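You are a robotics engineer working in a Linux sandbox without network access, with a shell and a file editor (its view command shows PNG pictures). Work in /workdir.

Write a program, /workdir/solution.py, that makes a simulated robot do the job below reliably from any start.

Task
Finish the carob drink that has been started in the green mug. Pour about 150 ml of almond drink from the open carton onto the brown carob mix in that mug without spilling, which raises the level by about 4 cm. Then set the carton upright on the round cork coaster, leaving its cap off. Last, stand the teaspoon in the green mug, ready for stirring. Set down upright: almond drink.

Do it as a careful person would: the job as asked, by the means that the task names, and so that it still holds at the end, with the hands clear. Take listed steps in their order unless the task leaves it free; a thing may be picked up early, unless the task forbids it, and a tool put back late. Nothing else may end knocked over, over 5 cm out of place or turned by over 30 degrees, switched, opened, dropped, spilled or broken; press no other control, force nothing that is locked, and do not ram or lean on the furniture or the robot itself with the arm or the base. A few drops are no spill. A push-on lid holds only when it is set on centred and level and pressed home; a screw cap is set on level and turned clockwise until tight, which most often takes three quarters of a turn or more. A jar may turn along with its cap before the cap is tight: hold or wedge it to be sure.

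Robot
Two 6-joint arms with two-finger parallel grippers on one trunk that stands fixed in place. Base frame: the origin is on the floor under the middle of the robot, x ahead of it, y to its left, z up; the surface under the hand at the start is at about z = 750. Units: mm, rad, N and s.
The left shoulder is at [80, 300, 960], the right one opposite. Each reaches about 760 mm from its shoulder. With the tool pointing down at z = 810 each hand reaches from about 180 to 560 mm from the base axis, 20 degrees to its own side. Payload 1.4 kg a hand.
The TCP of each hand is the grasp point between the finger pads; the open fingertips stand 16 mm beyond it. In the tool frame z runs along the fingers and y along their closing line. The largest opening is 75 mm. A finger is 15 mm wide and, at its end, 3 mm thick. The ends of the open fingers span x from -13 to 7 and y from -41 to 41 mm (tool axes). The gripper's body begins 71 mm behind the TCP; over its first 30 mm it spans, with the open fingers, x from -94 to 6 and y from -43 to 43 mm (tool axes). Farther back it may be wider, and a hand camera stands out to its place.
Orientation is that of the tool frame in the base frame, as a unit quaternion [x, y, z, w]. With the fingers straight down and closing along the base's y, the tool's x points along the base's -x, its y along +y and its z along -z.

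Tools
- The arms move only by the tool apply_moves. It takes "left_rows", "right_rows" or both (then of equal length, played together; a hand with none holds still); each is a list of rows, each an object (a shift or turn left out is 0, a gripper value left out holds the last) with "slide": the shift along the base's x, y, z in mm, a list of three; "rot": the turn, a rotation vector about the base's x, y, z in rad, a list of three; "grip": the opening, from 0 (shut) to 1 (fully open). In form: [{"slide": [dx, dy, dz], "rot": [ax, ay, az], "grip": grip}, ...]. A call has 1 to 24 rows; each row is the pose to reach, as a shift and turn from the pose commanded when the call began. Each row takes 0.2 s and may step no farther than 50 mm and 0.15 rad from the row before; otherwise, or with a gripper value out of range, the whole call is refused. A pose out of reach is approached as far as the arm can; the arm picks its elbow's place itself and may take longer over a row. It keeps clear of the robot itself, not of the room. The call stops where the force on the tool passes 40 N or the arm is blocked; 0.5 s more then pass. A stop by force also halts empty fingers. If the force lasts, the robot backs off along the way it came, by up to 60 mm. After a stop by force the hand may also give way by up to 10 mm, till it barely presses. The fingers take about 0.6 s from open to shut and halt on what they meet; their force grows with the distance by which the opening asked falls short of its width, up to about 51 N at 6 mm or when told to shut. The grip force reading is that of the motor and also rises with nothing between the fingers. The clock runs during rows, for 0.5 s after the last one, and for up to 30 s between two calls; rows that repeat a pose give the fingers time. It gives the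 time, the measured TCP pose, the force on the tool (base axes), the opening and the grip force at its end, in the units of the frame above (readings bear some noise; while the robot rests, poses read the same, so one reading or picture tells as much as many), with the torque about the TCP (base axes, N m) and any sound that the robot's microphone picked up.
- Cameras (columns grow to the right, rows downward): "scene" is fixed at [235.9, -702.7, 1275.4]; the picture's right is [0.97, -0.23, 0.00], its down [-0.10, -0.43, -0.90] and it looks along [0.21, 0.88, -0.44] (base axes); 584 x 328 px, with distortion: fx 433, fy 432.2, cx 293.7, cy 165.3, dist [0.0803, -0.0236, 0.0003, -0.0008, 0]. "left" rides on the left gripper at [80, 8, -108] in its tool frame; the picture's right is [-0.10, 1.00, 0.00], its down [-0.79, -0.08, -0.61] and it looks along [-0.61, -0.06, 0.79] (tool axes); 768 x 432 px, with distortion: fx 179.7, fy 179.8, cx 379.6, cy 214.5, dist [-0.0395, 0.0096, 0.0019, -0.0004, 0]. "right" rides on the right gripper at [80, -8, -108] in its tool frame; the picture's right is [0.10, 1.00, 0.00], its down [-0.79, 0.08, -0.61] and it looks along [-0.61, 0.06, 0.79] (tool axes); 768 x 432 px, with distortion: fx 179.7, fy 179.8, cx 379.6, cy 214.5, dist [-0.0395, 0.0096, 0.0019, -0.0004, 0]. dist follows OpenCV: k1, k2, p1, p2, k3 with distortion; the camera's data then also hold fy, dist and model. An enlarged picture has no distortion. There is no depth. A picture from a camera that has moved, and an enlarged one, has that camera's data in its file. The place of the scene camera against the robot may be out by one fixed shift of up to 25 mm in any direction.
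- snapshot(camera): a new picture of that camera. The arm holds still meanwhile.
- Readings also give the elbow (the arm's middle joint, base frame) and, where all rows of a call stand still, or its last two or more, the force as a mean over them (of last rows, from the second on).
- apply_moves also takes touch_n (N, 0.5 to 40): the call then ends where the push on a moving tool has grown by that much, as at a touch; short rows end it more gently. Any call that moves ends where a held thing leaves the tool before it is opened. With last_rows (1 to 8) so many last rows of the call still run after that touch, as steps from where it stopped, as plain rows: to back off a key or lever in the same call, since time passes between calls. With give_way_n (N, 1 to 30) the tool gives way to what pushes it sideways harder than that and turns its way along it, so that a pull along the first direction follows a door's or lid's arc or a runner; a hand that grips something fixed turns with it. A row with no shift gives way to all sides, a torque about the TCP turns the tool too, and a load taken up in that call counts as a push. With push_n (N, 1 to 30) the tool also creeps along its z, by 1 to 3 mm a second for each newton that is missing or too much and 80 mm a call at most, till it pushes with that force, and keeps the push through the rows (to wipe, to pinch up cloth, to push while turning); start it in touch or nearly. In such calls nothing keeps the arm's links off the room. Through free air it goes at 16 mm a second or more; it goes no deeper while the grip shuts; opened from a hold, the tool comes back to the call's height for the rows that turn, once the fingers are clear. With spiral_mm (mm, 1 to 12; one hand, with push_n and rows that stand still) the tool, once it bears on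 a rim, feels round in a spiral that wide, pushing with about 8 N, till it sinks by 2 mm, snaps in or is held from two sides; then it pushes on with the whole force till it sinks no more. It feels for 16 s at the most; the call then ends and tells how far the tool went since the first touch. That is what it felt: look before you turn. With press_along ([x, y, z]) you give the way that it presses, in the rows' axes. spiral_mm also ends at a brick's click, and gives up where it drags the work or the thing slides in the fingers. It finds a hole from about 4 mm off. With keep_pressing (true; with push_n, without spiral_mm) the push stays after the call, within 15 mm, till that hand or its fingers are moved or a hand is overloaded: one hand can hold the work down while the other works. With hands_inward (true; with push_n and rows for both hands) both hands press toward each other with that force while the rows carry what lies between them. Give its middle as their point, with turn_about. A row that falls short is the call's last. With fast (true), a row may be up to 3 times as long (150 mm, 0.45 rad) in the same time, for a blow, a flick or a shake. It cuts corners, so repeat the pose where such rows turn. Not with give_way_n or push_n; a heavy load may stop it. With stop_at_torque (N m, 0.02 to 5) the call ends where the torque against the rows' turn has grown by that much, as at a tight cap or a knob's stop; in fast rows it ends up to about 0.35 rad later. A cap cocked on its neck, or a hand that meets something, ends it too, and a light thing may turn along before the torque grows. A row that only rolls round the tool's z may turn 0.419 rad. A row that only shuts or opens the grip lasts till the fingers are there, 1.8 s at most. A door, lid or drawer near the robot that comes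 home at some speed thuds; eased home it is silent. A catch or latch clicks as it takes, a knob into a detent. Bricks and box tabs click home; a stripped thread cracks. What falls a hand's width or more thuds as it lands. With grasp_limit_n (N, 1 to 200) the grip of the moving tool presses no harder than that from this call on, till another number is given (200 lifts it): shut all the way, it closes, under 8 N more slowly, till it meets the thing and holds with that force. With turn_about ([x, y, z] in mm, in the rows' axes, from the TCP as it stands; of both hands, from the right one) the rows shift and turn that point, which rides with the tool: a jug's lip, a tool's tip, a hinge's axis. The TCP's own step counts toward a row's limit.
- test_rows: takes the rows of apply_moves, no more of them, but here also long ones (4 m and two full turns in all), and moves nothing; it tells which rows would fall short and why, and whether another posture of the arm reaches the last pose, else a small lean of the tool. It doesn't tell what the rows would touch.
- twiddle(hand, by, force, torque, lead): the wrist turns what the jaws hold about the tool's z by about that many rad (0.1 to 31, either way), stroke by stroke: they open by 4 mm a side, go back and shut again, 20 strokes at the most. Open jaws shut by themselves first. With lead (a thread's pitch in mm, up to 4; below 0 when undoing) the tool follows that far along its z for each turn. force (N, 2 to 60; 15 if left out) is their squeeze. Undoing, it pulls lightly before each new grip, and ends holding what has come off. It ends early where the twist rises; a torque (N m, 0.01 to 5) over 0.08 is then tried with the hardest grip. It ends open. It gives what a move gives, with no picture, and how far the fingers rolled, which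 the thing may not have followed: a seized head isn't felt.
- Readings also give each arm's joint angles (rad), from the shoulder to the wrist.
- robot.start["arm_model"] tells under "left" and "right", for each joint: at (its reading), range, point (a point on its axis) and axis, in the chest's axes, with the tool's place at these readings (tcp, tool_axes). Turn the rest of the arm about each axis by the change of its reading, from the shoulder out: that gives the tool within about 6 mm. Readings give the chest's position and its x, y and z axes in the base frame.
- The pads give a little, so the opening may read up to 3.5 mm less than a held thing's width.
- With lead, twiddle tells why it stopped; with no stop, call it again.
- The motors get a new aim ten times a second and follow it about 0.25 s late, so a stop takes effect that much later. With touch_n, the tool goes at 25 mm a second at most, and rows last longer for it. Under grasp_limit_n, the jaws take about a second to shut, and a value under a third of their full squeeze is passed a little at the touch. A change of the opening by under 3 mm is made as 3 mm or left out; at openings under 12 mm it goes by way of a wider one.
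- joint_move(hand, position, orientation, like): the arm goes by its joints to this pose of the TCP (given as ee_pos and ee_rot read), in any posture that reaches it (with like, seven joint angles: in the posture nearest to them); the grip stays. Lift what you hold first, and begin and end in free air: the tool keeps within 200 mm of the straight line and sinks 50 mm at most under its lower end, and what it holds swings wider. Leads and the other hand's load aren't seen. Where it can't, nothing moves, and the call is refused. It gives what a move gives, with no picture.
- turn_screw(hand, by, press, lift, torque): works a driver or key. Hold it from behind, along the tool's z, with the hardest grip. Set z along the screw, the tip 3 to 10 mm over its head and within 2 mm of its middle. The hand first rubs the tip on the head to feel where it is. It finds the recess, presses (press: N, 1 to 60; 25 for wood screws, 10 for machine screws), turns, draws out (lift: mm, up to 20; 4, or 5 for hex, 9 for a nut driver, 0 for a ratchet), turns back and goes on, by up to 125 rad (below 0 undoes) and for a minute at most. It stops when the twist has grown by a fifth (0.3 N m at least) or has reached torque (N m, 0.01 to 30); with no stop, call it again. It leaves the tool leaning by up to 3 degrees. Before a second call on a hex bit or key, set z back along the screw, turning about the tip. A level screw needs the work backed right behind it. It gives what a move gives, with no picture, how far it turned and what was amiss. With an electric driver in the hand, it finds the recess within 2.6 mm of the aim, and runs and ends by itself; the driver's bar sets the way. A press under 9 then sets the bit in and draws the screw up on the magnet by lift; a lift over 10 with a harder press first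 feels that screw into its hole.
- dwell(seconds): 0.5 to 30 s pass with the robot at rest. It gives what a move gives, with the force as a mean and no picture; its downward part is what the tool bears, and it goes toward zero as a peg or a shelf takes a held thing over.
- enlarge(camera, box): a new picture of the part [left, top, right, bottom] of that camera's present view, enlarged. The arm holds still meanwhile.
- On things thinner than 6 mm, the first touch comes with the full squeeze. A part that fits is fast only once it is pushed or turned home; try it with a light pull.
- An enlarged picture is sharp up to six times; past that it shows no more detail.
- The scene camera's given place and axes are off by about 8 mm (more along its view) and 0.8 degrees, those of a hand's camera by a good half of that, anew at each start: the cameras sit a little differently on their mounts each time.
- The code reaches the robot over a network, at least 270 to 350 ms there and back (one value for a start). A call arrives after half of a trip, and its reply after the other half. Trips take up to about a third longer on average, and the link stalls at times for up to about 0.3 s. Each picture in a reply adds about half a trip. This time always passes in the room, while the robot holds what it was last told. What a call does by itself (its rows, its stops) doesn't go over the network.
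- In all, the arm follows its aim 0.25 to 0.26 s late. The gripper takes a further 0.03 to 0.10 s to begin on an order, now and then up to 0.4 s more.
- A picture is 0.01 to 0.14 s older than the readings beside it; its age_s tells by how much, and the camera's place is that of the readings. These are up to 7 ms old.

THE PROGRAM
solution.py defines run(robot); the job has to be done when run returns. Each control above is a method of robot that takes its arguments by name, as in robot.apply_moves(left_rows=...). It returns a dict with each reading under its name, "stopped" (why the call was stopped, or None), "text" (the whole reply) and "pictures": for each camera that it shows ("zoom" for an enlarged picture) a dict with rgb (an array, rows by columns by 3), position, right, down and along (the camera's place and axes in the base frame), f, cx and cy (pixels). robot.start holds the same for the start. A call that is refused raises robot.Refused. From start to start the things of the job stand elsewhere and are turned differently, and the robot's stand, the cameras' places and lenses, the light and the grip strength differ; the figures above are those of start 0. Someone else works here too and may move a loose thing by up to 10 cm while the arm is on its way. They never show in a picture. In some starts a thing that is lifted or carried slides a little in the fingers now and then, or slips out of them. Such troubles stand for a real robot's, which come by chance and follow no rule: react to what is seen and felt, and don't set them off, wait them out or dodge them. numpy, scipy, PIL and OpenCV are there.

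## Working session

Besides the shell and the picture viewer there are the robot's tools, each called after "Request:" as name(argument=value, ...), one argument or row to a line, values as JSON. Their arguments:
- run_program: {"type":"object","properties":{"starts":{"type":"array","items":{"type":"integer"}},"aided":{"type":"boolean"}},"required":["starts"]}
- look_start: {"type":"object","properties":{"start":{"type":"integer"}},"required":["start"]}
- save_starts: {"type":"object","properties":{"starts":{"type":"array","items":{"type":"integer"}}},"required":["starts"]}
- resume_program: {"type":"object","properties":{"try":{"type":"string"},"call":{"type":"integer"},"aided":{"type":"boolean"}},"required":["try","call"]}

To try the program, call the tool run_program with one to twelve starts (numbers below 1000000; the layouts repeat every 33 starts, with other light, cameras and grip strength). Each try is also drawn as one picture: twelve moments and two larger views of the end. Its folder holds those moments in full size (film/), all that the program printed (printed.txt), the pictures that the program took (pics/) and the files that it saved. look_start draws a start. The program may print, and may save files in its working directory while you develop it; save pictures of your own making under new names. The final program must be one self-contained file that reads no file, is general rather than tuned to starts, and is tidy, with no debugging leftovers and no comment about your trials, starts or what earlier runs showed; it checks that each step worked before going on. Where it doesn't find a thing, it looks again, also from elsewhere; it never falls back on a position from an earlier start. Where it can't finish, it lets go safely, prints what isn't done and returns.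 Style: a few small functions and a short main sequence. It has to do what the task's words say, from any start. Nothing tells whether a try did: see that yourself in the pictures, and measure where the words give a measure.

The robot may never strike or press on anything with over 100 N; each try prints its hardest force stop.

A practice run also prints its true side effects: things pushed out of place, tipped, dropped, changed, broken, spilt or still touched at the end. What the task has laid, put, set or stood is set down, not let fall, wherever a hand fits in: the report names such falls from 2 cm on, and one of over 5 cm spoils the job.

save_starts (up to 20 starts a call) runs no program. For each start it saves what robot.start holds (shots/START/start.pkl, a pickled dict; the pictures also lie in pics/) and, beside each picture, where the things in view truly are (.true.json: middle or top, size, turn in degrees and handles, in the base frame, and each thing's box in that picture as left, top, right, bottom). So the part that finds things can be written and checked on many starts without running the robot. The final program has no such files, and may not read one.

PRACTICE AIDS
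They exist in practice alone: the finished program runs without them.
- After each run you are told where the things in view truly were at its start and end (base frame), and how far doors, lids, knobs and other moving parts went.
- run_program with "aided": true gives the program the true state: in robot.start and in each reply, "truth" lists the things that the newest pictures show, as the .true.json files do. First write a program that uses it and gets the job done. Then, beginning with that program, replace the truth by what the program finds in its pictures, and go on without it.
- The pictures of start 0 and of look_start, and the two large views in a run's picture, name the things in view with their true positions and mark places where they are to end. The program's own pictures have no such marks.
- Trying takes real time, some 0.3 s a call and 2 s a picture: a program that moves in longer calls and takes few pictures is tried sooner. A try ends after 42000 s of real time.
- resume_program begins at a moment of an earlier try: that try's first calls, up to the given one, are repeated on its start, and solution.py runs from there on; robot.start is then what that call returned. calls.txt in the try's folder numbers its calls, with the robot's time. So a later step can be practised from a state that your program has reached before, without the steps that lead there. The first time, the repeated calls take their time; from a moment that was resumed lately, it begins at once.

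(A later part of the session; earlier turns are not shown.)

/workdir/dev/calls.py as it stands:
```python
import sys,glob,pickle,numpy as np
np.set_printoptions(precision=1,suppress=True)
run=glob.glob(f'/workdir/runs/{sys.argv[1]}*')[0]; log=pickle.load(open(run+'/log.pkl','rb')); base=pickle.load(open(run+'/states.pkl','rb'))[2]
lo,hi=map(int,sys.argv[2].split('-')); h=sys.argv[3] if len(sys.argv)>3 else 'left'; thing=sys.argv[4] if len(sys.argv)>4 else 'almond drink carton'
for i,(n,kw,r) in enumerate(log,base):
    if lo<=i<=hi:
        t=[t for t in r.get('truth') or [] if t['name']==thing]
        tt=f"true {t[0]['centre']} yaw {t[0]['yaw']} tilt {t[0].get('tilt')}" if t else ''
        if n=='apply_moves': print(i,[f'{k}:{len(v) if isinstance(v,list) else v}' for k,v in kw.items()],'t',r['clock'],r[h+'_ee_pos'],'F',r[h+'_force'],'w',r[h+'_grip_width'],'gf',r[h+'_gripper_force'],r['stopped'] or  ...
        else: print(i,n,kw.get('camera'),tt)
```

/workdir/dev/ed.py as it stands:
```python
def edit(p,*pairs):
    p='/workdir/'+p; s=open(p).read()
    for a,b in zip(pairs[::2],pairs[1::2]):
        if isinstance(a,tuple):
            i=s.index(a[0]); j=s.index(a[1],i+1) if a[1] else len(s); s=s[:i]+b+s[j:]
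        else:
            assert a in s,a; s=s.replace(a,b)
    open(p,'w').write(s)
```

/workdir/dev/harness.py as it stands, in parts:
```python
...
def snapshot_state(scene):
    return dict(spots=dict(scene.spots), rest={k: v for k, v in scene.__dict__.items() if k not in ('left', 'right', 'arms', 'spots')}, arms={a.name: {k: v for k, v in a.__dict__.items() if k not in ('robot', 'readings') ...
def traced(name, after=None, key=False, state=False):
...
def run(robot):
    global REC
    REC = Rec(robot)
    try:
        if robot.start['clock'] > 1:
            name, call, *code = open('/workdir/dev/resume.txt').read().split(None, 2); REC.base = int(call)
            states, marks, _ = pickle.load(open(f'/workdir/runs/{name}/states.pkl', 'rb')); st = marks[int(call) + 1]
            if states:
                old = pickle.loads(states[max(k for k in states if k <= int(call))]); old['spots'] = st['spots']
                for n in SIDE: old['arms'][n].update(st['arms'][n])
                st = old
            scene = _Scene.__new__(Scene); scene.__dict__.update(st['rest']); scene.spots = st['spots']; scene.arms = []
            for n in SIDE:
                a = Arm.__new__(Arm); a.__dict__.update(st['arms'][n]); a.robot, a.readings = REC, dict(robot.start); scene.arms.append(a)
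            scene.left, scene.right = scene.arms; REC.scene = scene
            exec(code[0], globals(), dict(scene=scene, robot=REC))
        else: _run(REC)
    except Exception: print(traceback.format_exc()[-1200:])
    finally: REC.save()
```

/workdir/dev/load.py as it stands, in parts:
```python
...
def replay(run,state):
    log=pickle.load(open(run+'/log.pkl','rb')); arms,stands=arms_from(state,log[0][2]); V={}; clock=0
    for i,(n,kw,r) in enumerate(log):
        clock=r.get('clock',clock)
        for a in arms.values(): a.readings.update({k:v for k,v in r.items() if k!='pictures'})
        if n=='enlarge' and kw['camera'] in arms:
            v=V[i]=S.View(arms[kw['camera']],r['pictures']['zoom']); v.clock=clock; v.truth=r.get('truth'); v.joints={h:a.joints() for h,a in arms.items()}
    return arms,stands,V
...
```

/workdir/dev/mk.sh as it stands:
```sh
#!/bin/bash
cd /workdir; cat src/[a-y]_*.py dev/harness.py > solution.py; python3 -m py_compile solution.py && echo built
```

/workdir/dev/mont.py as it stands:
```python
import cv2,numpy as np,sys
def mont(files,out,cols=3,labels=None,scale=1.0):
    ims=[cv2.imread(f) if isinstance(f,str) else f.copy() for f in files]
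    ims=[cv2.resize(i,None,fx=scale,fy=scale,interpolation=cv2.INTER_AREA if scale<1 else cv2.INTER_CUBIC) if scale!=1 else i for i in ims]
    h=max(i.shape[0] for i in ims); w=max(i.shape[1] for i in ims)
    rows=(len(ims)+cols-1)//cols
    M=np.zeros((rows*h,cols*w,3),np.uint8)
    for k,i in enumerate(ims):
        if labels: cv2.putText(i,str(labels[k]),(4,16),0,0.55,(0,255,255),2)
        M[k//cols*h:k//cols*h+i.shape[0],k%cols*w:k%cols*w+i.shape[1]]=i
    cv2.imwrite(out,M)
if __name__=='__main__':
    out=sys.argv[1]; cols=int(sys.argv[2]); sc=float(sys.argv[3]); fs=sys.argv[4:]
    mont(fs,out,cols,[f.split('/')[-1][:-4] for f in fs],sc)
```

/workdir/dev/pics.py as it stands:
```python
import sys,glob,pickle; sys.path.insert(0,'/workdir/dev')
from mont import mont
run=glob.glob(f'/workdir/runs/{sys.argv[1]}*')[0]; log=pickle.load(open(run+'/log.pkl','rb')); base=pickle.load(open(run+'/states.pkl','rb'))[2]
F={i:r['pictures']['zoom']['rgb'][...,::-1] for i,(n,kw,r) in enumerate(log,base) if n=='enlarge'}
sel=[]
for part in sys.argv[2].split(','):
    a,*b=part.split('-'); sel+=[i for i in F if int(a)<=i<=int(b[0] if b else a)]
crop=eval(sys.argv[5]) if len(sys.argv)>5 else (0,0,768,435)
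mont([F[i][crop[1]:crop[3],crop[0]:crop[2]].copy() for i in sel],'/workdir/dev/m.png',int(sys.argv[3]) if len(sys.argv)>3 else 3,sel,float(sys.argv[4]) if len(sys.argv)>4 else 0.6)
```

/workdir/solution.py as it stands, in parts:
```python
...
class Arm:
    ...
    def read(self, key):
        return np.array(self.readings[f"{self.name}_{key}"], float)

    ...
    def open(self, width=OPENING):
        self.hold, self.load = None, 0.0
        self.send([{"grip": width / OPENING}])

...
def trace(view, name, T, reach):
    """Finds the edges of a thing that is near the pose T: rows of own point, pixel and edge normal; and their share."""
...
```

Request:
run_program(
  starts=[11,57,59,62,67,46,50,53],
  aided=true,
)

```text
start 11: the program crashed; ended at 298 s after 189 calls; force stops 0; side effects: none; picture: runs/016_start11/film.png
truly, at the start (base frame, mm): almond drink carton middle [558.0, 241.0, 851.0], turned -98.0 degrees; mug middle [491.0, 73.0, 797.0], turned 74.0 degrees; coaster middle [623.0, 84.0, 753.0], turned 1.0 degrees; teaspoon middle [332.0, -94.0, 757.0], turned -164.0 degrees; lid middle [400.0, 370.0, 755.0], turned -90.0 degrees; kitchen scale tare button middle [522.0, 491.0, 769.0], slid to -0.0 (shut 0.0, open 2.0); lid middle [719.0, 325.0, 849.0], turned -75.0 degrees; napkin middle [611.0, -526.0, 752.0], its own corners [[539.0, -441.0, 751.0], [536.0, -453.0, 752.0], [544.0, -450.0, 753.0], [546.0, -449.0, 755.0]], 27% lying open; carob jar middle [719.0, 325.0, 801.0], turned -75.0 degrees; small dish middle [719.0, -295.0, 763.0], turned -90.0 degrees; kitchen scale middle [605.0, 550.0, 759.0], turned -87.0 degrees; small dish middle [759.0, 90.0, 763.0], turned -90.0 degrees
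truly, at the end (base frame, mm): almond drink carton middle [620.0, 81.0, 857.0], turned 139.0 degrees; mug middle [491.0, 73.0, 797.0], turned 74.0 degrees; coaster middle [623.0, 84.0, 753.0], turned 1.0 degrees; teaspoon middle [501.0, 70.0, 821.0], turned -139.0 degrees; lid middle [400.0, 370.0, 755.0], turned -90.0 degrees
truly, parts that move: kitchen scale tare button slides from 0 (shut) to 2 (open) mm: -0 at the start, -0 to -0 on the way, -0 at the end; syrup bottle flip lid turns from 0 (shut) to 150 (open) degrees: -0 at the start, -0 to -0 on the way, -0 at the end
[32] !! left hand out of reach, approached as far as the arm can row 14 (row 14: joint 4 at its end (1 is at the shoulder); short by 12.0 mm and 0.122 rad)
Done: the drink is poured, the carton is on the coaster and the spoon stands in the mug.
Traceback (most recent call last):
  File "solution.py", line 1443, in run
    finally: REC.save()
             ~~~~~~~~^^
  File "solution.py", line 1389, in save
    pickle.dump(s.log, open('log.pkl', 'wb')); pickle.dump((s.states, s.marks, s.base), open('states.pkl', 'wb')); open('trace.txt', 'w').write('\n'.join(s.lines) + '\n')
                                               ~~~~~~~~~~~^^^^^^^^^^^^^^^^^^^^^^^^^^^^^^^^^^^^^^^^^^^^^^^^^^^^^^^
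_pickle.PicklingError: Can't pickle <class '<run_path>.View'>: import of module '<run_path>' failed

start 57: the program crashed; ended at 317 s after 188 calls; force stops 0; side effects: almond carton is still touched; picture: runs/016_start57/film.png
truly, at the start (base frame, mm): almond drink carton middle [447.0, 139.0, 851.0], turned 59.0 degrees; mug middle [603.0, -38.0, 797.0], turned 3.0 degrees; coaster middle [588.0, 72.0, 753.0], turned -174.0 degrees; teaspoon middle [428.0, -51.0, 757.0], turned 105.0 degrees; lid middle [400.0, 370.0, 755.0], turned -90.0 degrees; kitchen scale tare button middle [522.0, 491.0, 769.0], slid to -0.0 (shut 0.0, open 2.0); lid middle [685.0, 264.0, 849.0], turned -75.0 degrees; carob jar middle [685.0, 264.0, 801.0], turned -75.0 degrees; small dish middle [685.0, -356.0, 763.0], turned -90.0 degrees; napkin middle [611.0, -526.0, 752.0], its own corners [[539.0, -441.0, 751.0], [536.0, -453.0, 752.0], [544.0, -450.0, 753.0], [546.0, -449.0, 755.0]], 27% lying open; kitchen scale middle [605.0, 550.0, 759.0], turned -87.0 degrees; small dish middle [725.0, 29.0, 763.0], turned -90.0 degrees
truly, at the end (base frame, mm): almond drink carton middle [522.0, 98.0, 858.0], turned -24.0 degrees; mug middle [603.0, -39.0, 797.0], turned 3.0 degrees; coaster middle [588.0, 72.0, 753.0], turned -174.0 degrees; teaspoon middle [428.0, -51.0, 757.0], turned 105.0 degrees; lid middle [685.0, 264.0, 849.0], turned -75.0 degrees; carob jar middle [685.0, 264.0, 801.0], turned -75.0 degrees; small dish middle [725.0, 29.0, 763.0], turned -90.0 degrees; lid middle [400.0, 370.0, 755.0], turned -90.0 degrees; painted mug middle [800.0, -109.0, 801.0], turned -90.0 degrees; kitchen scale tare button middle [522.0, 491.0, 769.0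], slid to -0.0 (shut 0.0, open 2.0); syrup bottle flip lid middle [925.0, 109.0, 921.0], turned to -0.0 degrees (shut 0.0, open 150.0); syrup bottle middle [925.0, 109.0, 833.0], turned -96.0 degrees; lid middle [930.0, 4.0, 844.0], turned -80.0 degrees; spice jar middle [930.0, 4.0, 800.0], turned -80.0 degrees
truly, parts that move: kitchen scale tare button slides from 0 (shut) to 2 (open) mm: -0 at the start, -0 to -0 on the way, -0 at the end; syrup bottle flip lid turns from 0 (shut) to 150 (open) degrees: -0 at the start, -0 to -0 on the way, -0 at the end
[58] !! stopped stopped in row 16 (left hand): the arm was blocked; the commanded pose is now the measured one
pour_drink: the left arm was stopped: stopped in row 16 (left hand): the arm was blocked; the commanded pose is now the measured one
pour_drink: the carton has slid in the fingers
[143] !! stopped stopped in row 16 (left hand): the arm was blocked; the commanded pose is now the measured one
set_carton_on_coaster: the left arm was stopped: stopped in row 16 (left hand): the arm was blocked; the commanded pose is now the measured one
set_carton_on_coaster: the carton has slid in the fingers
[173] !! stopped stopped in row 14 (left hand): the arm was blocked; the commanded pose is now the measured one
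let_go: the left arm was stopped: stopped in row 14 (left hand): the arm was blocked; the commanded pose is now the measured one
set_carton_on_coaster: the carton has slid in the fingers
let_go: row 1 steps farther than a row can; nothing moved
set_carton_on_coaster: the carton has slid in the fingers
let_go: row 1 steps farther than a row can; nothing moved
set_carton_on_coaster: the carton has slid in the fingers
let_go: row 1 steps farther than a row can; nothing moved
Not done: setting the carton on the coaster, standing the spoon in the mug
Traceback (most recent call last):
  File "solution.py", line 1443, in run
    finally: REC.save()
             ~~~~~~~~^^
  File "solution.py", line 1389, in save
    pickle.dump(s.log, open('log.pkl', 'wb')); pickle.dump((s.states, s.marks, s.base), open('states.pkl', 'wb')); open('trace.txt', 'w').write('\n'.join(s.lines) + '\n')
                                               ~~~~~~~~~~~^^^^^^^^^^^^^^^^^^^^^^^^^^^^^^^^^^^^^^^^^^^^^^^^^^^^^^^
_pickle.PicklingError: Can't pickle <class '<run_path>.View'>: import of module '<run_path>' failed

start 59: the program crashed; ended at 391 s after 225 calls; force stops 0; side effects: none; picture: runs/016_start59/film.png
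truly, at the start (base frame, mm): almond drink carton middle [396.0, 131.0, 851.0], turned 69.0 degrees; mug middle [450.0, 18.0, 797.0], turned 175.0 degrees; coaster middle [544.0, 218.0, 753.0], turned -164.0 degrees; teaspoon middle [370.0, -293.0, 757.0], turned 7.0 degrees; lid middle [400.0, 320.0, 755.0], turned -90.0 degrees; kitchen scale tare button middle [522.0, 441.0, 769.0], slid to -0.0 (shut 0.0, open 2.0); lid middle [685.0, 238.0, 849.0], turned -75.0 degrees; carob jar middle [685.0, 238.0, 801.0], turned -75.0 degrees; kitchen scale middle [605.0, 500.0, 759.0], turned -87.0 degrees; small dish middle [685.0, -382.0, 763.0], turned -90.0 degrees; napkin middle [611.0, -576.0, 752.0], its own corners [[539.0, -491.0, 751.0], [536.0, -503.0, 752.0], [544.0, -500.0, 753.0], [546.0, -499.0, 755.0]], 27% lying open; painted mug middle [800.0, -135.0, 801.0], turned -90.0 degrees
truly, at the end (base frame, mm): almond drink carton middle [540.0, 213.0, 857.0], turned 171.0 degrees; mug middle [450.0, 18.0, 797.0], turned 175.0 degrees; coaster middle [544.0, 218.0, 753.0], turned -165.0 degrees; teaspoon middle [370.0, -293.0, 757.0], turned 7.0 degrees; lid middle [400.0, 320.0, 755.0], turned -90.0 degrees; kitchen scale tare button middle [522.0, 441.0, 769.0], slid to -0.0 (shut 0.0, open 2.0)
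truly, parts that move: kitchen scale tare button slides from 0 (shut) to 2 (open) mm: -0 at the start, -0 to -0 on the way, -0 at the end; syrup bottle flip lid turns from 0 (shut) to 150 (open) degrees: -0 at the start, -0 to -0 on the way, -0 at the end
stand_spoon: no way was found to grip the spoon
stand_spoon: no way was found to grip the spoon
stand_spoon: no way was found to grip the spoon
stand_spoon: no way was found to grip the spoon
stand_spoon: no way was found to grip the spoon
Not done: standing the spoon in the mug
Traceback (most recent call last):
  File "solution.py", line 1443, in run
    finally: REC.save()
             ~~~~~~~~^^
  File "solution.py", line 1389, in save
    pickle.dump(s.log, open('log.pkl', 'wb')); pickle.dump((s.states, s.marks, s.base), open('states.pkl', 'wb')); open('trace.txt', 'w').write('\n'.join(s.lines) + '\n')
                                               ~~~~~~~~~~~^^^^^^^^^^^^^^^^^^^^^^^^^^^^^^^^^^^^^^^^^^^^^^^^^^^^^^^
_pickle.PicklingError: Can't pickle <class '<run_path>.View'>: import of module '<run_path>' failed

start 62: the program crashed; ended at 564 s after 353 calls; force stops 0; side effects: none; picture: runs/016_start62/film.png
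truly, at the start (base frame, mm): almond drink carton middle [346.0, 130.0, 851.0], turned 60.0 degrees; mug middle [425.0, -61.0, 797.0], turned -126.0 degrees; coaster middle [436.0, 228.0, 753.0], turned -45.0 degrees; teaspoon middle [495.0, -199.0, 757.0], turned 33.0 degrees; lid middle [462.0, 356.0, 849.0], turned -30.0 degrees; carob jar middle [462.0, 356.0, 801.0], turned -30.0 degrees; lid middle [269.0, 226.0, 755.0], turned -45.0 degrees; kitchen scale tare button middle [270.0, 398.0, 769.0], slid to -0.0 (shut 0.0, open 2.0); kitchen scale middle [286.0, 499.0, 759.0], turned -42.0 degrees; small dish middle [655.0, 217.0, 763.0], turned -45.0 degrees; lid middle [504.0, 617.0, 859.0], turned -37.0 degrees; almonds jar middle [504.0, 617.0, 806.0], turned -37.0 degrees; syrup bottle flip lid middle [741.0, 416.0, 921.0], turned to -0.0 degrees (shut 0.0, open 150.0); syrup bottle middle [741.0, 416.0, 833.0], turned -51.0 degrees; lid middle [819.0, 345.0, 844.0], turned -35.0 degrees; painted mug middle [807.0, 173.0, 801.0], turned -45.0 degrees
truly, at the end (base frame, mm): almond drink carton middle [439.0, 233.0, 857.0], turned -29.0 degrees; mug middle [425.0, -61.0, 797.0], turned -126.0 degrees; coaster middle [436.0, 228.0, 753.0], turned -45.0 degrees; teaspoon middle [450.0, -33.0, 820.0], turned -142.0 degrees; lid middle [462.0, 356.0, 849.0], turned -30.0 degrees; carob jar middle [462.0, 356.0, 801.0], turned -30.0 degrees; kitchen scale tare button middle [270.0, 398.0, 769.0], slid to -0.0 (shut 0.0, open 2.0); lid middle [504.0, 617.0, 859.0], turned -37.0 degrees; kitchen scale middle [286.0, 499.0, 759.0], turned -42.0 degrees
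truly, parts that move: kitchen scale tare button slides from 0 (shut) to 2 (open) mm: -0 at the start, -0 to -0 on the way, -0 at the end; syrup bottle flip lid turns from 0 (shut) to 150 (open) degrees: -0 at the start, -0 to -0 on the way, -0 at the end
pour_drink: the carton could not be gripped
pour_drink: the carton could not be gripped
pour_drink: the carton could not be gripped
pour_drink: the carton could not be gripped
Done: the drink is poured, the carton is on the coaster and the spoon stands in the mug.
Traceback (most recent call last):
  File "solution.py", line 1443, in run
    finally: REC.save()
             ~~~~~~~~^^
  File "solution.py", line 1389, in save
    pickle.dump(s.log, open('log.pkl', 'wb')); pickle.dump((s.states, s.marks, s.base), open('states.pkl', 'wb')); open('trace.txt', 'w').write('\n'.join(s.lines) + '\n')
                                               ~~~~~~~~~~~^^^^^^^^^^^^^^^^^^^^^^^^^^^^^^^^^^^^^^^^^^^^^^^^^^^^^^^
_pickle.PicklingError: Can't pickle <class '<run_path>.View'>: import of module '<run_path>' failed

start 67: the program crashed; ended at 173 s after 94 calls; force stops 0; side effects: almond carton tipped; almond carton is still touched; picture: runs/016_start67/film.png
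truly, at the start (base frame, mm): almond drink carton middle [458.0, 281.0, 851.0], turned 74.0 degrees; mug middle [454.0, -22.0, 797.0], turned -81.0 degrees; coaster middle [587.0, 56.0, 753.0], turned 23.0 degrees; teaspoon middle [406.0, -255.0, 757.0], turned -28.0 degrees; lid middle [450.0, 370.0, 755.0], turned -90.0 degrees; kitchen scale tare button middle [572.0, 491.0, 769.0], slid to -0.0 (shut 0.0, open 2.0); small dish middle [735.0, -341.0, 763.0], turned -90.0 degrees; napkin middle [661.0, -526.0, 752.0], its own corners [[589.0, -441.0, 751.0], [586.0, -453.0, 752.0], [594.0, -450.0, 753.0], [596.0, -449.0, 755.0]], 27% lying open; lid middle [735.0, 279.0, 849.0], turned -75.0 degrees; carob jar middle [735.0, 279.0, 801.0], turned -75.0 degrees; kitchen scale middle [655.0, 550.0, 759.0], turned -87.0 degrees
truly, at the end (base frame, mm): almond drink carton middle [488.0, 97.0, 872.0], turned -38.0 degrees; mug middle [454.0, -22.0, 797.0], turned -81.0 degrees; coaster middle [587.0, 56.0, 753.0], turned 22.0 degrees; teaspoon middle [406.0, -255.0, 757.0], turned -28.0 degrees; lid middle [450.0, 370.0, 755.0], turned -90.0 degrees; lid middle [735.0, 279.0, 849.0], turned -75.0 degrees; small dish middle [775.0, 44.0, 763.0], turned -90.0 degrees; carob jar middle [735.0, 279.0, 801.0], turned -75.0 degrees; painted mug middle [850.0, -94.0, 801.0], turned -90.0 degrees
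truly, parts that move: kitchen scale tare button slides from 0 (shut) to 2 (open) mm: -0 at the start, -0 to -0 on the way, -0 at the end
pour_drink: the carton has slid in the fingers
[66] !! stopped stopped in row 5 (left hand): the arm was blocked; the commanded pose is now the measured one
pour_drink: the left arm was stopped: stopped in row 5 (left hand): the arm was blocked; the commanded pose is now the measured one
ion occurred:

Traceback (most recent call last):
  File "solution.py", line 1441, in run
    else: _run(REC)
          ~~~~^^^^^
  File "solution.py", line 1361, in run
    if not attempt(robot, scene, step):
           ~~~~~~~^^^^^^^^^^^^^^^^^^^^
  File "solution.py", line 1346, in attempt
    action(scene)
    ~~~~~~^^^^^^^
  File "solution.py", line 1412, in g
    try: r = f(*a, **k)
             ~^^^^^^^^^
  File "solution.py", line 1159, in pour_drink
    run_stream(scene, heading)
    ~~~~~~~~~~^^^^^^^^^^^^^^^^
  File "solution.py", line 1124, in run_stream
    tip(scene, heading, tilt, DRY_TILT, 6.5 * DEG)
    ~~~^^^^^^^^^^^^^^^^^^^^^^^^^^^^^^^^^^^^^^^^^^^
  File "solution.py", line 1092, in tip
    scene.left.move(*[pour_pose(scene.spots["mug"], scene.left.hold, heading, tilt) for tilt in tilts], angle=0.125)
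    ~~~~~~~~~~~~~~~^^^^^^^^^^^^^^^^^^^^^^^^^^^^^^^^^^^^^^^^^^^^^^^^^^^^^^^^^^^^^^^^^^^^^^^^^^^^^^^^^^^^^^^^^^^^^^^^^
  File "solution.py", line 301, in move
    self.play(postures, load)
    ~~~~~~~~~^^^^^^^^^^^^^^^^
  File "solution.py", line 286, in play
    self.load = loads[-1]
                ~~~~~^^^^
IndexError: index -1 is out of bounds for axis 0 with size 0

Traceback (most recent call last):
  File "solution.py", line 1443, in run
    finally: REC.save()
             ~~~~~~~~^^
  File "solution.py", line 1389, in save
    pickle.dump(s.log, open('log.pkl', 'wb')); pickle.dump((s.states, s.marks, s.base), open('states.pkl', 'wb')); open('trace.txt', 'w').write('\n'.join(s.lines) + '\n')
                                               ~~~~~~~~~~~^^^^^^^^^^^^^^^^^^^^^^^^^^^^^^^^^^^^^^^^^^^^^^^^^^^^^^^
_pickle.PicklingError: Can't pickle <class '<run_path>.View'>: import of module '<run_path>' failed

start 46: the program crashed; ended at 273 s after 176 calls; force stops 0; side effects: none; picture: runs/016_start46/film.png
truly, at the start (base frame, mm): almond drink carton middle [474.0, 227.0, 851.0], turned -115.0 degrees; mug middle [445.0, -58.0, 797.0], turned 71.0 degrees; coaster middle [539.0, 85.0, 753.0], turned 163.0 degrees; teaspoon middle [524.0, -231.0, 757.0], turned -137.0 degrees; lid middle [400.0, 320.0, 755.0], turned -90.0 degrees; kitchen scale tare button middle [522.0, 441.0, 769.0], slid to -0.0 (shut 0.0, open 2.0); small dish middle [685.0, -387.0, 763.0], turned -90.0 degrees; napkin middle [611.0, -576.0, 752.0], its own corners [[539.0, -491.0, 751.0], [536.0, -503.0, 752.0], [544.0, -500.0, 753.0], [546.0, -499.0, 755.0]], 27% lying open; kitchen scale middle [605.0, 500.0, 759.0], turned -87.0 degrees; lid middle [685.0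, 233.0, 849.0], turned -75.0 degrees; carob jar middle [685.0, 233.0, 801.0], turned -75.0 degrees; painted mug middle [800.0, -140.0, 801.0], turned -90.0 degrees
truly, at the end (base frame, mm): almond drink carton middle [536.0, 83.0, 857.0], turned 156.0 degrees; mug middle [445.0, -58.0, 797.0], turned 71.0 degrees; coaster middle [539.0, 85.0, 753.0], turned 163.0 degrees; teaspoon middle [454.0, -64.0, 819.0], turned -145.0 degrees; lid middle [400.0, 320.0, 755.0], turned -90.0 degrees; kitchen scale tare button middle [522.0, 441.0, 769.0], slid to -0.0 (shut 0.0, open 2.0)
truly, parts that move: kitchen scale tare button slides from 0 (shut) to 2 (open) mm: -0 at the start, -0 to -0 on the way, -0 at the end; syrup bottle flip lid turns from 0 (shut) to 150 (open) degrees: -0 at the start, -0 to -0 on the way, -0 at the end
Done: the drink is poured, the carton is on the coaster and the spoon stands in the mug.
Traceback (most recent call last):
  File "solution.py", line 1443, in run
    finally: REC.save()
             ~~~~~~~~^^
  File "solution.py", line 1389, in save
    pickle.dump(s.log, open('log.pkl', 'wb')); pickle.dump((s.states, s.marks, s.base), open('states.pkl', 'wb')); open('trace.txt', 'w').write('\n'.join(s.lines) + '\n')
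                                               ~~~~~~~~~~~^^^^^^^^^^^^^^^^^^^^^^^^^^^^^^^^^^^^^^^^^^^^^^^^^^^^^^^
_pickle.PicklingError: Can't pickle <class '<run_path>.View'>: import of module '<run_path>' failed

start 50: the program crashed; ended at 136 s after 73 calls; force stops 0; side effects: almond carton tipped; almond carton is still touched; picture: runs/016_start50/film.png
truly, at the start (base frame, mm): almond drink carton middle [399.0, 154.0, 851.0], turned -27.0 degrees; mug middle [490.0, -10.0, 797.0], turned -117.0 degrees; coaster middle [431.0, 290.0, 753.0], turned 41.0 degrees; teaspoon middle [618.0, -223.0, 757.0], turned -45.0 degrees; lid middle [538.0, 361.0, 849.0], turned -30.0 degrees; lid middle [339.0, 226.0, 755.0], turned -45.0 degrees; kitchen scale tare button middle [340.0, 398.0, 769.0], slid to -0.0 (shut 0.0, open 2.0); carob jar middle [538.0, 361.0, 801.0], turned -30.0 degrees; kitchen scale middle [357.0, 499.0, 759.0], turned -42.0 degrees; small dish middle [732.0, 223.0, 763.0], turned -45.0 degrees; lid middle [581.0, 623.0, 859.0], turned -37.0 degrees; almonds jar middle [581.0, 623.0, 806.0], turned -37.0 degrees; syrup bottle flip lid middle [817.0, 421.0, 921.0], turned to -0.0 degrees (shut 0.0, open 150.0); syrup bottle middle [817.0, 421.0, 833.0], turned -51.0 degrees
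truly, at the end (base frame, mm): almond drink carton middle [518.0, 90.0, 888.0], turned -30.0 degrees; mug middle [490.0, -10.0, 797.0], turned -117.0 degrees; coaster middle [431.0, 290.0, 753.0], turned 41.0 degrees; teaspoon middle [618.0, -223.0, 757.0], turned -45.0 degrees; lid middle [339.0, 226.0, 755.0], turned -45.0 degrees; lid middle [538.0, 361.0, 849.0], turned -30.0 degrees; carob jar middle [538.0, 361.0, 801.0], turned -30.0 degrees; small dish middle [732.0, 223.0, 763.0], turned -45.0 degrees; kitchen scale tare button middle [340.0, 398.0, 769.0], slid to -0.0 (shut 0.0, open 2.0); painted mug middle [883.0, 179.0, 801.0], turned -45.0 degrees
truly, parts that move: kitchen scale tare button slides from 0 (shut) to 2 (open) mm: -0 at the start, -0 to -0 on the way, -0 at the end; syrup bottle flip lid turns from 0 (shut) to 150 (open) degrees: -0 at the start, -0 to -0 on the way, -0 at the end
[42] !! stopped stopped in row 5 (left hand): the held thing left the tool; the commanded pose is now the measured one
pour_drink: the left arm was stopped: stopped in row 5 (left hand): the held thing left the tool; the commanded pose is now the measured one
let_go: the left hand lost what it held
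ion occurred:

Traceback (most recent call last):
  File "solution.py", line 1441, in run
    else: _run(REC)
          ~~~~^^^^^
  File "solution.py", line 1361, in run
    if not attempt(robot, scene, step):
           ~~~~~~~^^^^^^^^^^^^^^^^^^^^
  File "solution.py", line 1346, in attempt
    action(scene)
    ~~~~~~^^^^^^^
  File "solution.py", line 1412, in g
    try: r = f(*a, **k)
             ~^^^^^^^^^
  File "solution.py", line 1159, in pour_drink
    run_stream(scene, heading)
    ~~~~~~~~~~^^^^^^^^^^^^^^^^
  File "solution.py", line 1124, in run_stream
    tip(scene, heading, tilt, DRY_TILT, 6.5 * DEG)
    ~~~^^^^^^^^^^^^^^^^^^^^^^^^^^^^^^^^^^^^^^^^^^^
  File "solution.py", line 1092, in tip
    scene.left.move(*[pour_pose(scene.spots["mug"], scene.left.hold, heading, tilt) for tilt in tilts], angle=0.125)
    ~~~~~~~~~~~~~~~^^^^^^^^^^^^^^^^^^^^^^^^^^^^^^^^^^^^^^^^^^^^^^^^^^^^^^^^^^^^^^^^^^^^^^^^^^^^^^^^^^^^^^^^^^^^^^^^^
  File "solution.py", line 301, in move
    self.play(postures, load)
    ~~~~~~~~~^^^^^^^^^^^^^^^^
  File "solution.py", line 286, in play
    self.load = loads[-1]
                ~~~~~^^^^
IndexError: index -1 is out of bounds for axis 0 with size 0

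Traceback (most recent call last):
  File "solution.py", line 1443, in run
    finally: REC.save()
             ~~~~~~~~^^
  File "solution.py", line 1389, in save
    pickle.dump(s.log, open('log.pkl', 'wb')); pickle.dump((s.states, s.marks, s.base), open('states.pkl', 'wb')); open('trace.txt', 'w').write('\n'.join(s.lines) + '\n')
                                               ~~~~~~~~~~~^^^^^^^^^^^^^^^^^^^^^^^^^^^^^^^^^^^^^^^^^^^^^^^^^^^^^^^
_pickle.PicklingError: Can't pickle <class '<run_path>.View'>: import of module '<run_path>' failed

start 53: the program crashed; ended at 240 s after 141 calls; force stops 0; side effects: none; picture: runs/016_start53/film.png
truly, at the start (base frame, mm): almond drink carton middle [458.0, 291.0, 851.0], turned -76.0 degrees; mug middle [385.0, 138.0, 797.0], turned -130.0 degrees; coaster middle [643.0, 265.0, 753.0], turned -87.0 degrees; teaspoon middle [447.0, -176.0, 757.0], turned -123.0 degrees; lid middle [350.0, 420.0, 755.0], turned -90.0 degrees; napkin middle [561.0, -476.0, 752.0], its own corners [[489.0, -391.0, 751.0], [486.0, -403.0, 752.0], [494.0, -400.0, 753.0], [496.0, -399.0, 755.0]], 27% lying open; small dish middle [669.0, -245.0, 763.0], turned -90.0 degrees; kitchen scale tare button middle [472.0, 541.0, 769.0], slid to -0.0 (shut 0.0, open 2.0); lid middle [669.0, 375.0, 849.0], turned -75.0 degrees; carob jar middle [669.0, 375.0, 801.0], turned -75.0 degrees; kitchen scale middle [555.0, 600.0, 759.0], turned -87.0 degrees
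truly, at the end (base frame, mm): almond drink carton middle [649.0, 266.0, 857.0], turned -2.0 degrees; mug middle [385.0, 138.0, 797.0], turned -130.0 degrees; coaster middle [643.0, 265.0, 753.0], turned -87.0 degrees; teaspoon middle [409.0, 168.0, 820.0], turned -124.0 degrees; lid middle [350.0, 420.0, 755.0], turned -90.0 degrees; kitchen scale tare button middle [472.0, 541.0, 769.0], slid to -0.0 (shut 0.0, open 2.0)
truly, parts that move: kitchen scale tare button slides from 0 (shut) to 2 (open) mm: -0 at the start, -0 to -0 on the way, -0 at the end; syrup bottle flip lid turns from 0 (shut) to 150 (open) degrees: -0 at the start, -0 to -0 on the way, -0 at the end
Done: the drink is poured, the carton is on the coaster and the spoon stands in the mug.
Traceback (most recent call last):
  File "solution.py", line 1443, in run
    finally: REC.save()
             ~~~~~~~~^^
  File "solution.py", line 1389, in save
    pickle.dump(s.log, open('log.pkl', 'wb')); pickle.dump((s.states, s.marks, s.base), open('states.pkl', 'wb')); open('trace.txt', 'w').write('\n'.join(s.lines) + '\n')
                                               ~~~~~~~~~~~^^^^^^^^^^^^^^^^^^^^^^^^^^^^^^^^^^^^^^^^^^^^^^^^^^^^^^^
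_pickle.PicklingError: Can't pickle <class '<run_path>.View'>: import of module '<run_path>' failed
```

```bash
cd /workdir; python3 - <<'E'
import sys; sys.path.insert(0,'dev')
from ed import edit
edit('dev/harness.py',"if k not in ('left', 'right', 'arms', 'spots')}","if k not in ('left', 'right', 'arms', 'spots', 'first_view')}",
"        pickle.dump(s.log, open('log.pkl', 'wb')); pickle.dump((s.states, s.marks, s.base), open('states.pkl', 'wb')); open('trace.txt', 'w').write('\\n'.join(s.lines) + '\\n')",
"        open('trace.txt', 'w').write('\\n'.join(s.lines) + '\\n'); pickle.dump((s.states, s.marks, s.base), open('states.pkl', 'wb'))\n        if not hasattr(s._r, 'replay'): pickle.dump(s.log, open('log.pkl', 'wb'))",
"traceback.format_exc()[-1200:]","traceback.format_exc()[-400:]",
"if not hasattr(s._r, 'replay')","if type(s._r).__name__ != 'Replay'")
E
cat > dev/replay.py <<'E'
"""Runs a try's own source against its logged replies, with today's harness, to remake trace.txt and states.pkl."""
import sys,glob,pickle,os,time
run=glob.glob(f'/workdir/runs/{sys.argv[1]}')[0]; os.chdir(run); log=pickle.load(open('log.pkl','rb'))
src=open('solution.py').read().split('\nimport pickle, os, traceback')[0]+open('/workdir/dev/harness.py').read()
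class Refused(Exception): pass
class Replay:
    Refused=Refused; start=log[0][2]; i=0
    def __getattr__(s,n):
        def f(**kw):
            if s.i+1>=len(log) or log[s.i+1][0]!=n or str(log[s.i+1][1])[:60]!=str(kw)[:60]: raise Refused('(replay: not in log)')
            s.i+=1; return log[s.i][2]
        return f
time.sleep=lambda t:None
g={'__name__':'S'}; exec(compile(src,'solution','exec'),g); r=Replay(); g['run'](r); print(run,r.i,len(log)-1)
E
for s in 11 57 59 62; do python3 dev/replay.py 016_start$s | tail -1; done & for s in 67 46 50 53; do python3 dev/replay.py 016_start$s | tail -1; done; wait; cut -c1-170 runs/016_start57/trace.txt | grep -v -E "matching|stream_shows" | head -70
```

```text
/workdir/runs/016_start67 26 94
/workdir/runs/016_start11 26 189
/workdir/runs/016_start46 26 176
/workdir/runs/016_start57 26 185
/workdir/runs/016_start50 26 73
/workdir/runs/016_start59 26 225
/workdir/runs/016_start53 26 141
/workdir/runs/016_start62 26 353
[0] > survey t=0.0
[25] survey [('coaster', 'err [-4.  2.]'), ('mug', 'err [-2.  1.]'), ('carton', 'err [0. 2.] 0deg'), True, True]
[25] > pour_drink t=50.0
[25] > take_carton t=50.0
[26] > let_go t=61.3
[26] > pour_drink t=61.3
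[26] > take_carton t=61.3
[26] > let_go t=61.3
[26] > pour_drink t=61.3
[26] > take_carton t=61.3
[26] > let_go t=61.3
[26] > pour_drink t=61.3
[26] > take_carton t=61.3
[26] > let_go t=61.3
[26] > pour_drink t=61.3
[26] > take_carton t=61.3
[26] > let_go t=61.3
```

```bash
cd /workdir; python3 - <<'E'
import sys; sys.path.insert(0,'dev')
from ed import edit
edit('dev/replay.py',"str(log[s.i+1][1])[:60]!=str(kw)[:60]","list(log[s.i+1][1])!=list(kw)")
E
for s in 11 57 59 62; do python3 dev/replay.py 016_start$s | tail -1; done & for s in 67 46 50 53; do python3 dev/replay.py 016_start$s | tail -1; done; wait; cut -c1-170 runs/016_start57/trace.txt | grep -v -E "matching|stream_shows" | head -40; python3 dev/calls.py 016_start57 52-60 | cut -c1-220
```

```text
/workdir/runs/016_start67 94 94
/workdir/runs/016_start11 189 189
/workdir/runs/016_start46 176 176
/workdir/runs/016_start57 185 185
/workdir/runs/016_start50 73 73
/workdir/runs/016_start53 141 141
/workdir/runs/016_start59 225 225
/workdir/runs/016_start62 353 353
[0] > survey t=0.0
[25] survey [('coaster', 'err [-4.  2.]'), ('mug', 'err [-2.  1.]'), ('carton', 'err [0. 2.] 0deg'), True, True]
[25] > pour_drink t=50.0
[25] > take_carton t=50.0
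[28] sight left carton [448. 141.] err [1. 2.] 0deg
[36] grasp_carton True pitch 70 hold-grip [-1.  0.  1.] w 58.6
[41] sight left carton [449. 142.] err [0. 2.] -0deg
[49] grasp_carton True pitch 18 hold-grip [-1.  0. -2.] w 58.8
[53] slid_hold [-14.   0.   4.] -5.5deg
[53] check_carton tilt 5.1 load 9.0 w 58.6 | true-est own [-14.  -4.   2.] tilt 0
[54] drink_level 23.7 t=99.0 err [-3.  0.] tilt 5.1 load 9.0 w 58.6 | true-est own [-14.  -4.   2.] tilt 0
[55] carry off [ 3.  1. 11.] tilt 2.1 load 8.0 w 58.6 | true-est own [-14.  -3.   1.] tilt 6
[56] slid_hold [-14.   0.   4.] -5.4deg
[56] check_carton tilt 2.1 load 8.0 w 58.6 | true-est own [-13.  -3.   1.] tilt 6
[58] !! stopped stopped in row 16 (left hand): the arm was blocked; the commanded pose is now the measured one
[58] pour_drink raised the left arm was stopped: stopped in row 16 (left hand): the arm was blocked; the commanded pose is now the measured one
[58] > let_go t=113.8
[60] carry off [ 2. 15.  7.] tilt 8.4 load 0.0 w 58.6 | true-est own [-13.  -4.   4.] tilt 15
[64] set_down [449. 142.] aim [449. 143.]
[68] > pour_drink t=139.3
[68] > take_carton t=139.3
[71] sight left carton [457. 143.] err [1. 2.] -0deg
[79] grasp_carton True pitch 18 hold-grip [ 0.  0. -2.] w 58.8
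[83] slid_hold [-25.   0.   6.] -10.1deg
[83] check_carton raised the carton has slid in the fingers
[83] pour_drink raised the carton has slid in the fingers
[83] > let_go t=
[87] set_down [458. 148.] aim [461. 143.]
[91] > pour_drink t=179.1
[91] > take_carton t=179.1
[94] sight left carton [455. 145.] err [2. 2.] -1deg
[102] grasp_carton True pitch 18 hold-grip [-1.  0. -2.] w 58.6
[106] slid_hold [-6.  0.  2.] -2.6deg
[106] check_carton tilt 2.5 load 9.4 w 58.6 | true-est own [-8. -4. -1.] tilt 0
[107] drink_level 24.4 t=197.2 err [-2.  1.] tilt 2.5 load 9.4 w 58.6 | true-est own [-8. -4. -1.] tilt 0
[108] carry off [ 6. -1. 15.] tilt 2.3 load 7.9 w 58.6 | true-est own [-7. -3. -3.] tilt 4
[109] slid_hold [-8.  0.  3.] -3.3deg
[109] check_carton tilt 1.8 load 7.9 w 58.6 | true-est own [-9. -3. -2.] tilt 4
[112] slid_hold [-8.  0.  3.] -3.3deg
[112] check_carton tilt 45.8 load 8.0 w 58.8 | true-est own [-6. -4.  0.] tilt 46
52 ['right_rows:17'] t 103.4 [441.9, 134.0, 904.7] F [0.9, -0.3, -9.8] w 58.6 gf 21.0  true [450.0, 138.0, 888.0] yaw 15.0 tilt 0
53 enlarge left true [450.0, 138.0, 888.0] yaw 15.0 tilt 0
54 enlarge right true [450.0, 138.0, 888.0] yaw 15.0 tilt 0
55 ['left_rows:12'] t 108.0 [605.7, 129.3, 916.7] F [-10.5, 1.9, -6.1] w 58.6 gf 20.8  true [615.0, 121.0, 898.0] yaw -35.0 tilt 6
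56 enlarge left true [615.0, 121.0, 898.0] yaw -35.0 tilt 6
57 enlarge right true [615.0, 121.0, 898.0] yaw -35.0 tilt 6
58 ['left_rows:16'] t 113.8 [564.8, 51.5, 868.7] F [-0.3, 0.3, -3.0] w 58.8 gf 22.5 stopped in row 16 (left hand): the arm was blocked; the commanded pose is now the measured one true [575.0, 56.0, 853.0] yaw -34.0 tilt 
59 ['left_rows:24'] t 119.5 [436.2, 126.4, 976.8] F [0.1, -0.5, -4.5] w 58.6 gf 21.4  true [446.0, 133.0, 963.0] yaw 16.0 tilt 15
60 ['left_rows:4'] t 121.1 [434.4, 127.8, 910.1] F [-1.2, -0.1, -3.7] w 58.6 gf 21.2  true [445.0, 135.0, 897.0] yaw 16.0 tilt 15
```

```bash
cd /workdir; for s in 11 57 59 62 67 46 50 53; do echo "== $s"; grep -E "matching|slid_hold|check_carton" runs/016_start$s/trace.txt | awk '/matching/{m=$3} /slid_hold/{$2="";s=$0} /check_carton/{sub(/.*load/,"load"); print s, "n",m, $0}' | cut -c1-120 | head -7; done; python3 dev/pics.py 016_start57 "49,53,79,83,102,106" 6 0.65
```

```text
== 11
[58]  [-0. 0. 0.] -0.0deg n 573 load 8.5 w 58.6 | true-est own [-3. -0. -4.] tilt 0
[61]  [-0. 0. 0.] -0.1deg n 321 load 7.5 w 58.6 | true-est own [-1. -4. -4.] tilt 3
[64]  [ 0. 0. -0.] 0.0deg n 327 load 6.8 w 58.6 | true-est own [-0. -5. -0.] tilt 45
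[92]  [-0. 0. 0.] -0.0deg n 284 load 5.9 w 58.6 | true-est own [-1. -3. -1.] tilt 2
[95]  [-0. 0. 0.] -0.1deg n 284 load 5.6 w 58.6 | true-est own [-3. -2. -3.] tilt 1
[98]  [-0. 0. 0.] -0.1deg n 292 load 5.7 w 58.6 | true-est own [ 0. -5. -1.] tilt 45
[126]  [-0. 0. 0.] -0.1deg n 286 load 4.9 w 58.6 | true-est own [-2. -4. -2.] tilt 1
== 57
[53]  [-14. 0. 4.] -5.5deg n 256 load 9.0 w 58.6 | true-est own [-14.  -4.   2.] tilt 0
[56]  [-14. 0. 4.] -5.4deg n 119 load 8.0 w 58.6 | true-est own [-13.  -3.   1.] tilt 6
[83]  [-25. 0. 6.] -10.1deg n 281 [83] check_carton raised the carton has slid in the fingers
[106]  [-6. 0. 2.] -2.6deg n 302 load 9.4 w 58.6 | true-est own [-8. -4. -1.] tilt 0
[109]  [-8. 0. 3.] -3.3deg n 114 load 7.9 w 58.6 | true-est own [-9. -3. -2.] tilt 4
[112]  [-8. 0. 3.] -3.3deg n 111 load 8.0 w 58.8 | true-est own [-6. -4.  0.] tilt 46
[142]  [-9. 0. 3.] -3.8deg n 123 load 5.9 w 58.6 | true-est own [-9. -2. -4.] tilt 3
== 59
[53]  [ 0. 0. -0.] 0.0deg n 404 load 7.4 w 58.2 | true-est own [ 3. -0. -2.] tilt 0
[56]  [ 0. 0. -0.] -0.0deg n 314 load 6.5 w 58.2 | true-est own [ 0.  1. -1.] tilt 1
[59]  [ 0. 0. -0.] -0.0deg n 292 load 6.3 w 58.2 | true-est own [ 3. -6. -0.] tilt 44
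[89]  [-0. 0. 0.] -0.0deg n 318 load 5.0 w 58.2 | true-est own [ 2. -2. -1.] tilt 1
[92]  [-0. 0. 0.] -0.1deg n 308 load 5.1 w 58.2 | true-est own [ 1. -1. -1.] tilt 0
[95]  [-0. 0. 0.] -0.1deg n 296 load 5.3 w 58.2 | true-est own [ 3. -4.  0.] tilt 44
[123]  [-0. 0. 0.] -0.1deg n 299 load 4.5 w 58.2 | true-est own [ 1. -1. -2.] tilt 1
== 62
[228]  [ 1. 0. -0.] 0.2deg n 185 load 9.0 w 58.2 | true-est own [-6. -6. -7.] tilt 0
[231]  [-4. 0. 2.] -3.0deg n 47 load 7.7 w 58.2 | true-est own [-6. -2. -3.] tilt 2
[234]  [ 3. 0. -1.] 1.5deg n 40 load 8.0 w 58.5 | true-est own [ 2. -4. -6.] tilt 45
[258]  [ 6. 0. -2.] 3.0deg n 35 load 6.8 w 58.2 | true-est own [ 1. -1. -9.] tilt 3
[261]  [ 6. 0. -3.] 3.1deg n 46 load 7.0 w 58.2 | true-est own [ 1.  1. -8.] tilt 4
[264]  [ 6. 0. -2.] 2.9deg n 33 load 6.9 w 58.5 | true-est own [ 3. -4. -7.] tilt 46
[290]  [ 3. 0. -1.] 1.3deg n 38 load 5.8 w 58.2 | true-est own [-0. -0. -7.] tilt 3
== 67
[40]  [ 8. 0. -4.] 2.2deg n 258 load 9.8 w 58.5 | true-est own [ 2. -2. -8.] tilt 0
[44]  [ 18. 0. -11.] 4.4deg n 95 [44] check_carton raised the carton has slid in the fingers
[88]  [ 4. 0. -0.] 5.9deg n 162 load 8.9 w 58.5 | true-est own [-1. -1. -3.] tilt 1
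[91]  [-8. 0. 4.] -1.6deg n 144 load 9.4 w 58.5 | true-est own [-11.   1.   2.] tilt 7
[94]  False n 79 [94] check_carton raised the carton has slid in the fingers
== 46
[40]  [0. 0. 0.] -0.1deg n 534 load 8.8 w 58.1 | true-est own [-4. -2. -4.] tilt 1
[44]  [-0. 0. 0.] -0.2deg n 348 load 6.5 w 58.1 | true-est own [ 1. -4. -4.] tilt 4
[47]  [0. 0. 0.] -0.1deg n 321 load 6.7 w 58.1 | true-est own [ 4. -6. -1.] tilt 47
[73]  [0. 0. 0.] -0.1deg n 317 load 5.3 w 58.1 | true-est own [ 2. -3. -4.] tilt 2
[76]  [-0. 0. 0.] -0.2deg n 335 load 5.6 w 58.1 | true-est own [ 1. -0. -4.] tilt 1
[79]  [0. 0. 0.] -0.1deg n 327 load 6.0 w 58.1 | true-est own [ 3. -7.  0.] tilt 46
[113]  [-0. 0. 0.] -0.2deg n 330 load 4.4 w 58.1 | true-est own [ 2. -3. -5.] tilt 2
== 50
[40]  [ 2. 0. -1.] 1.5deg n 234 load 7.6 w 58.2 | true-est own [-3. -3. -4.] tilt 1
[67]  [-2. 0. 1.] -1.9deg n 261 load 7.5 w 58.2 | true-est own [-5. -1. -4.] tilt 1
[70]  [-1. 0. 0.] -1.1deg n 87 load 6.6 w 58.2 | true-est own [-5. -1. -5.] tilt 2
[73]  [-22. 0. 5.] -14.0deg n 43 [73] check_carton raised the carton has slid in the fingers
== 53
[40]  [-0. 0. 0.] -0.3deg n 209 load 9.4 w 58.5 | true-est own [-2. -1. -1.] tilt 1
[43]  [0. 0. 0.] -0.0deg n 122 load 7.4 w 58.5 | true-est own [-4. -1.  2.] tilt 3
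[46]  [ 3. 0. -1.] 0.8deg n 111 load 7.7 w 58.5 | true-est own [ 0. -5.  5.] tilt 46
[80]  [ 3. 0. -1.] 1.0deg n 116 load 5.9 w 58.5 | true-est own [ 1. -1.  1.] tilt 1
[82]  [ 3. 0. -1.] 0.9deg n 125 load 4.4 w 58.5 | true-est own [-3. -1. -3.] tilt 1
```

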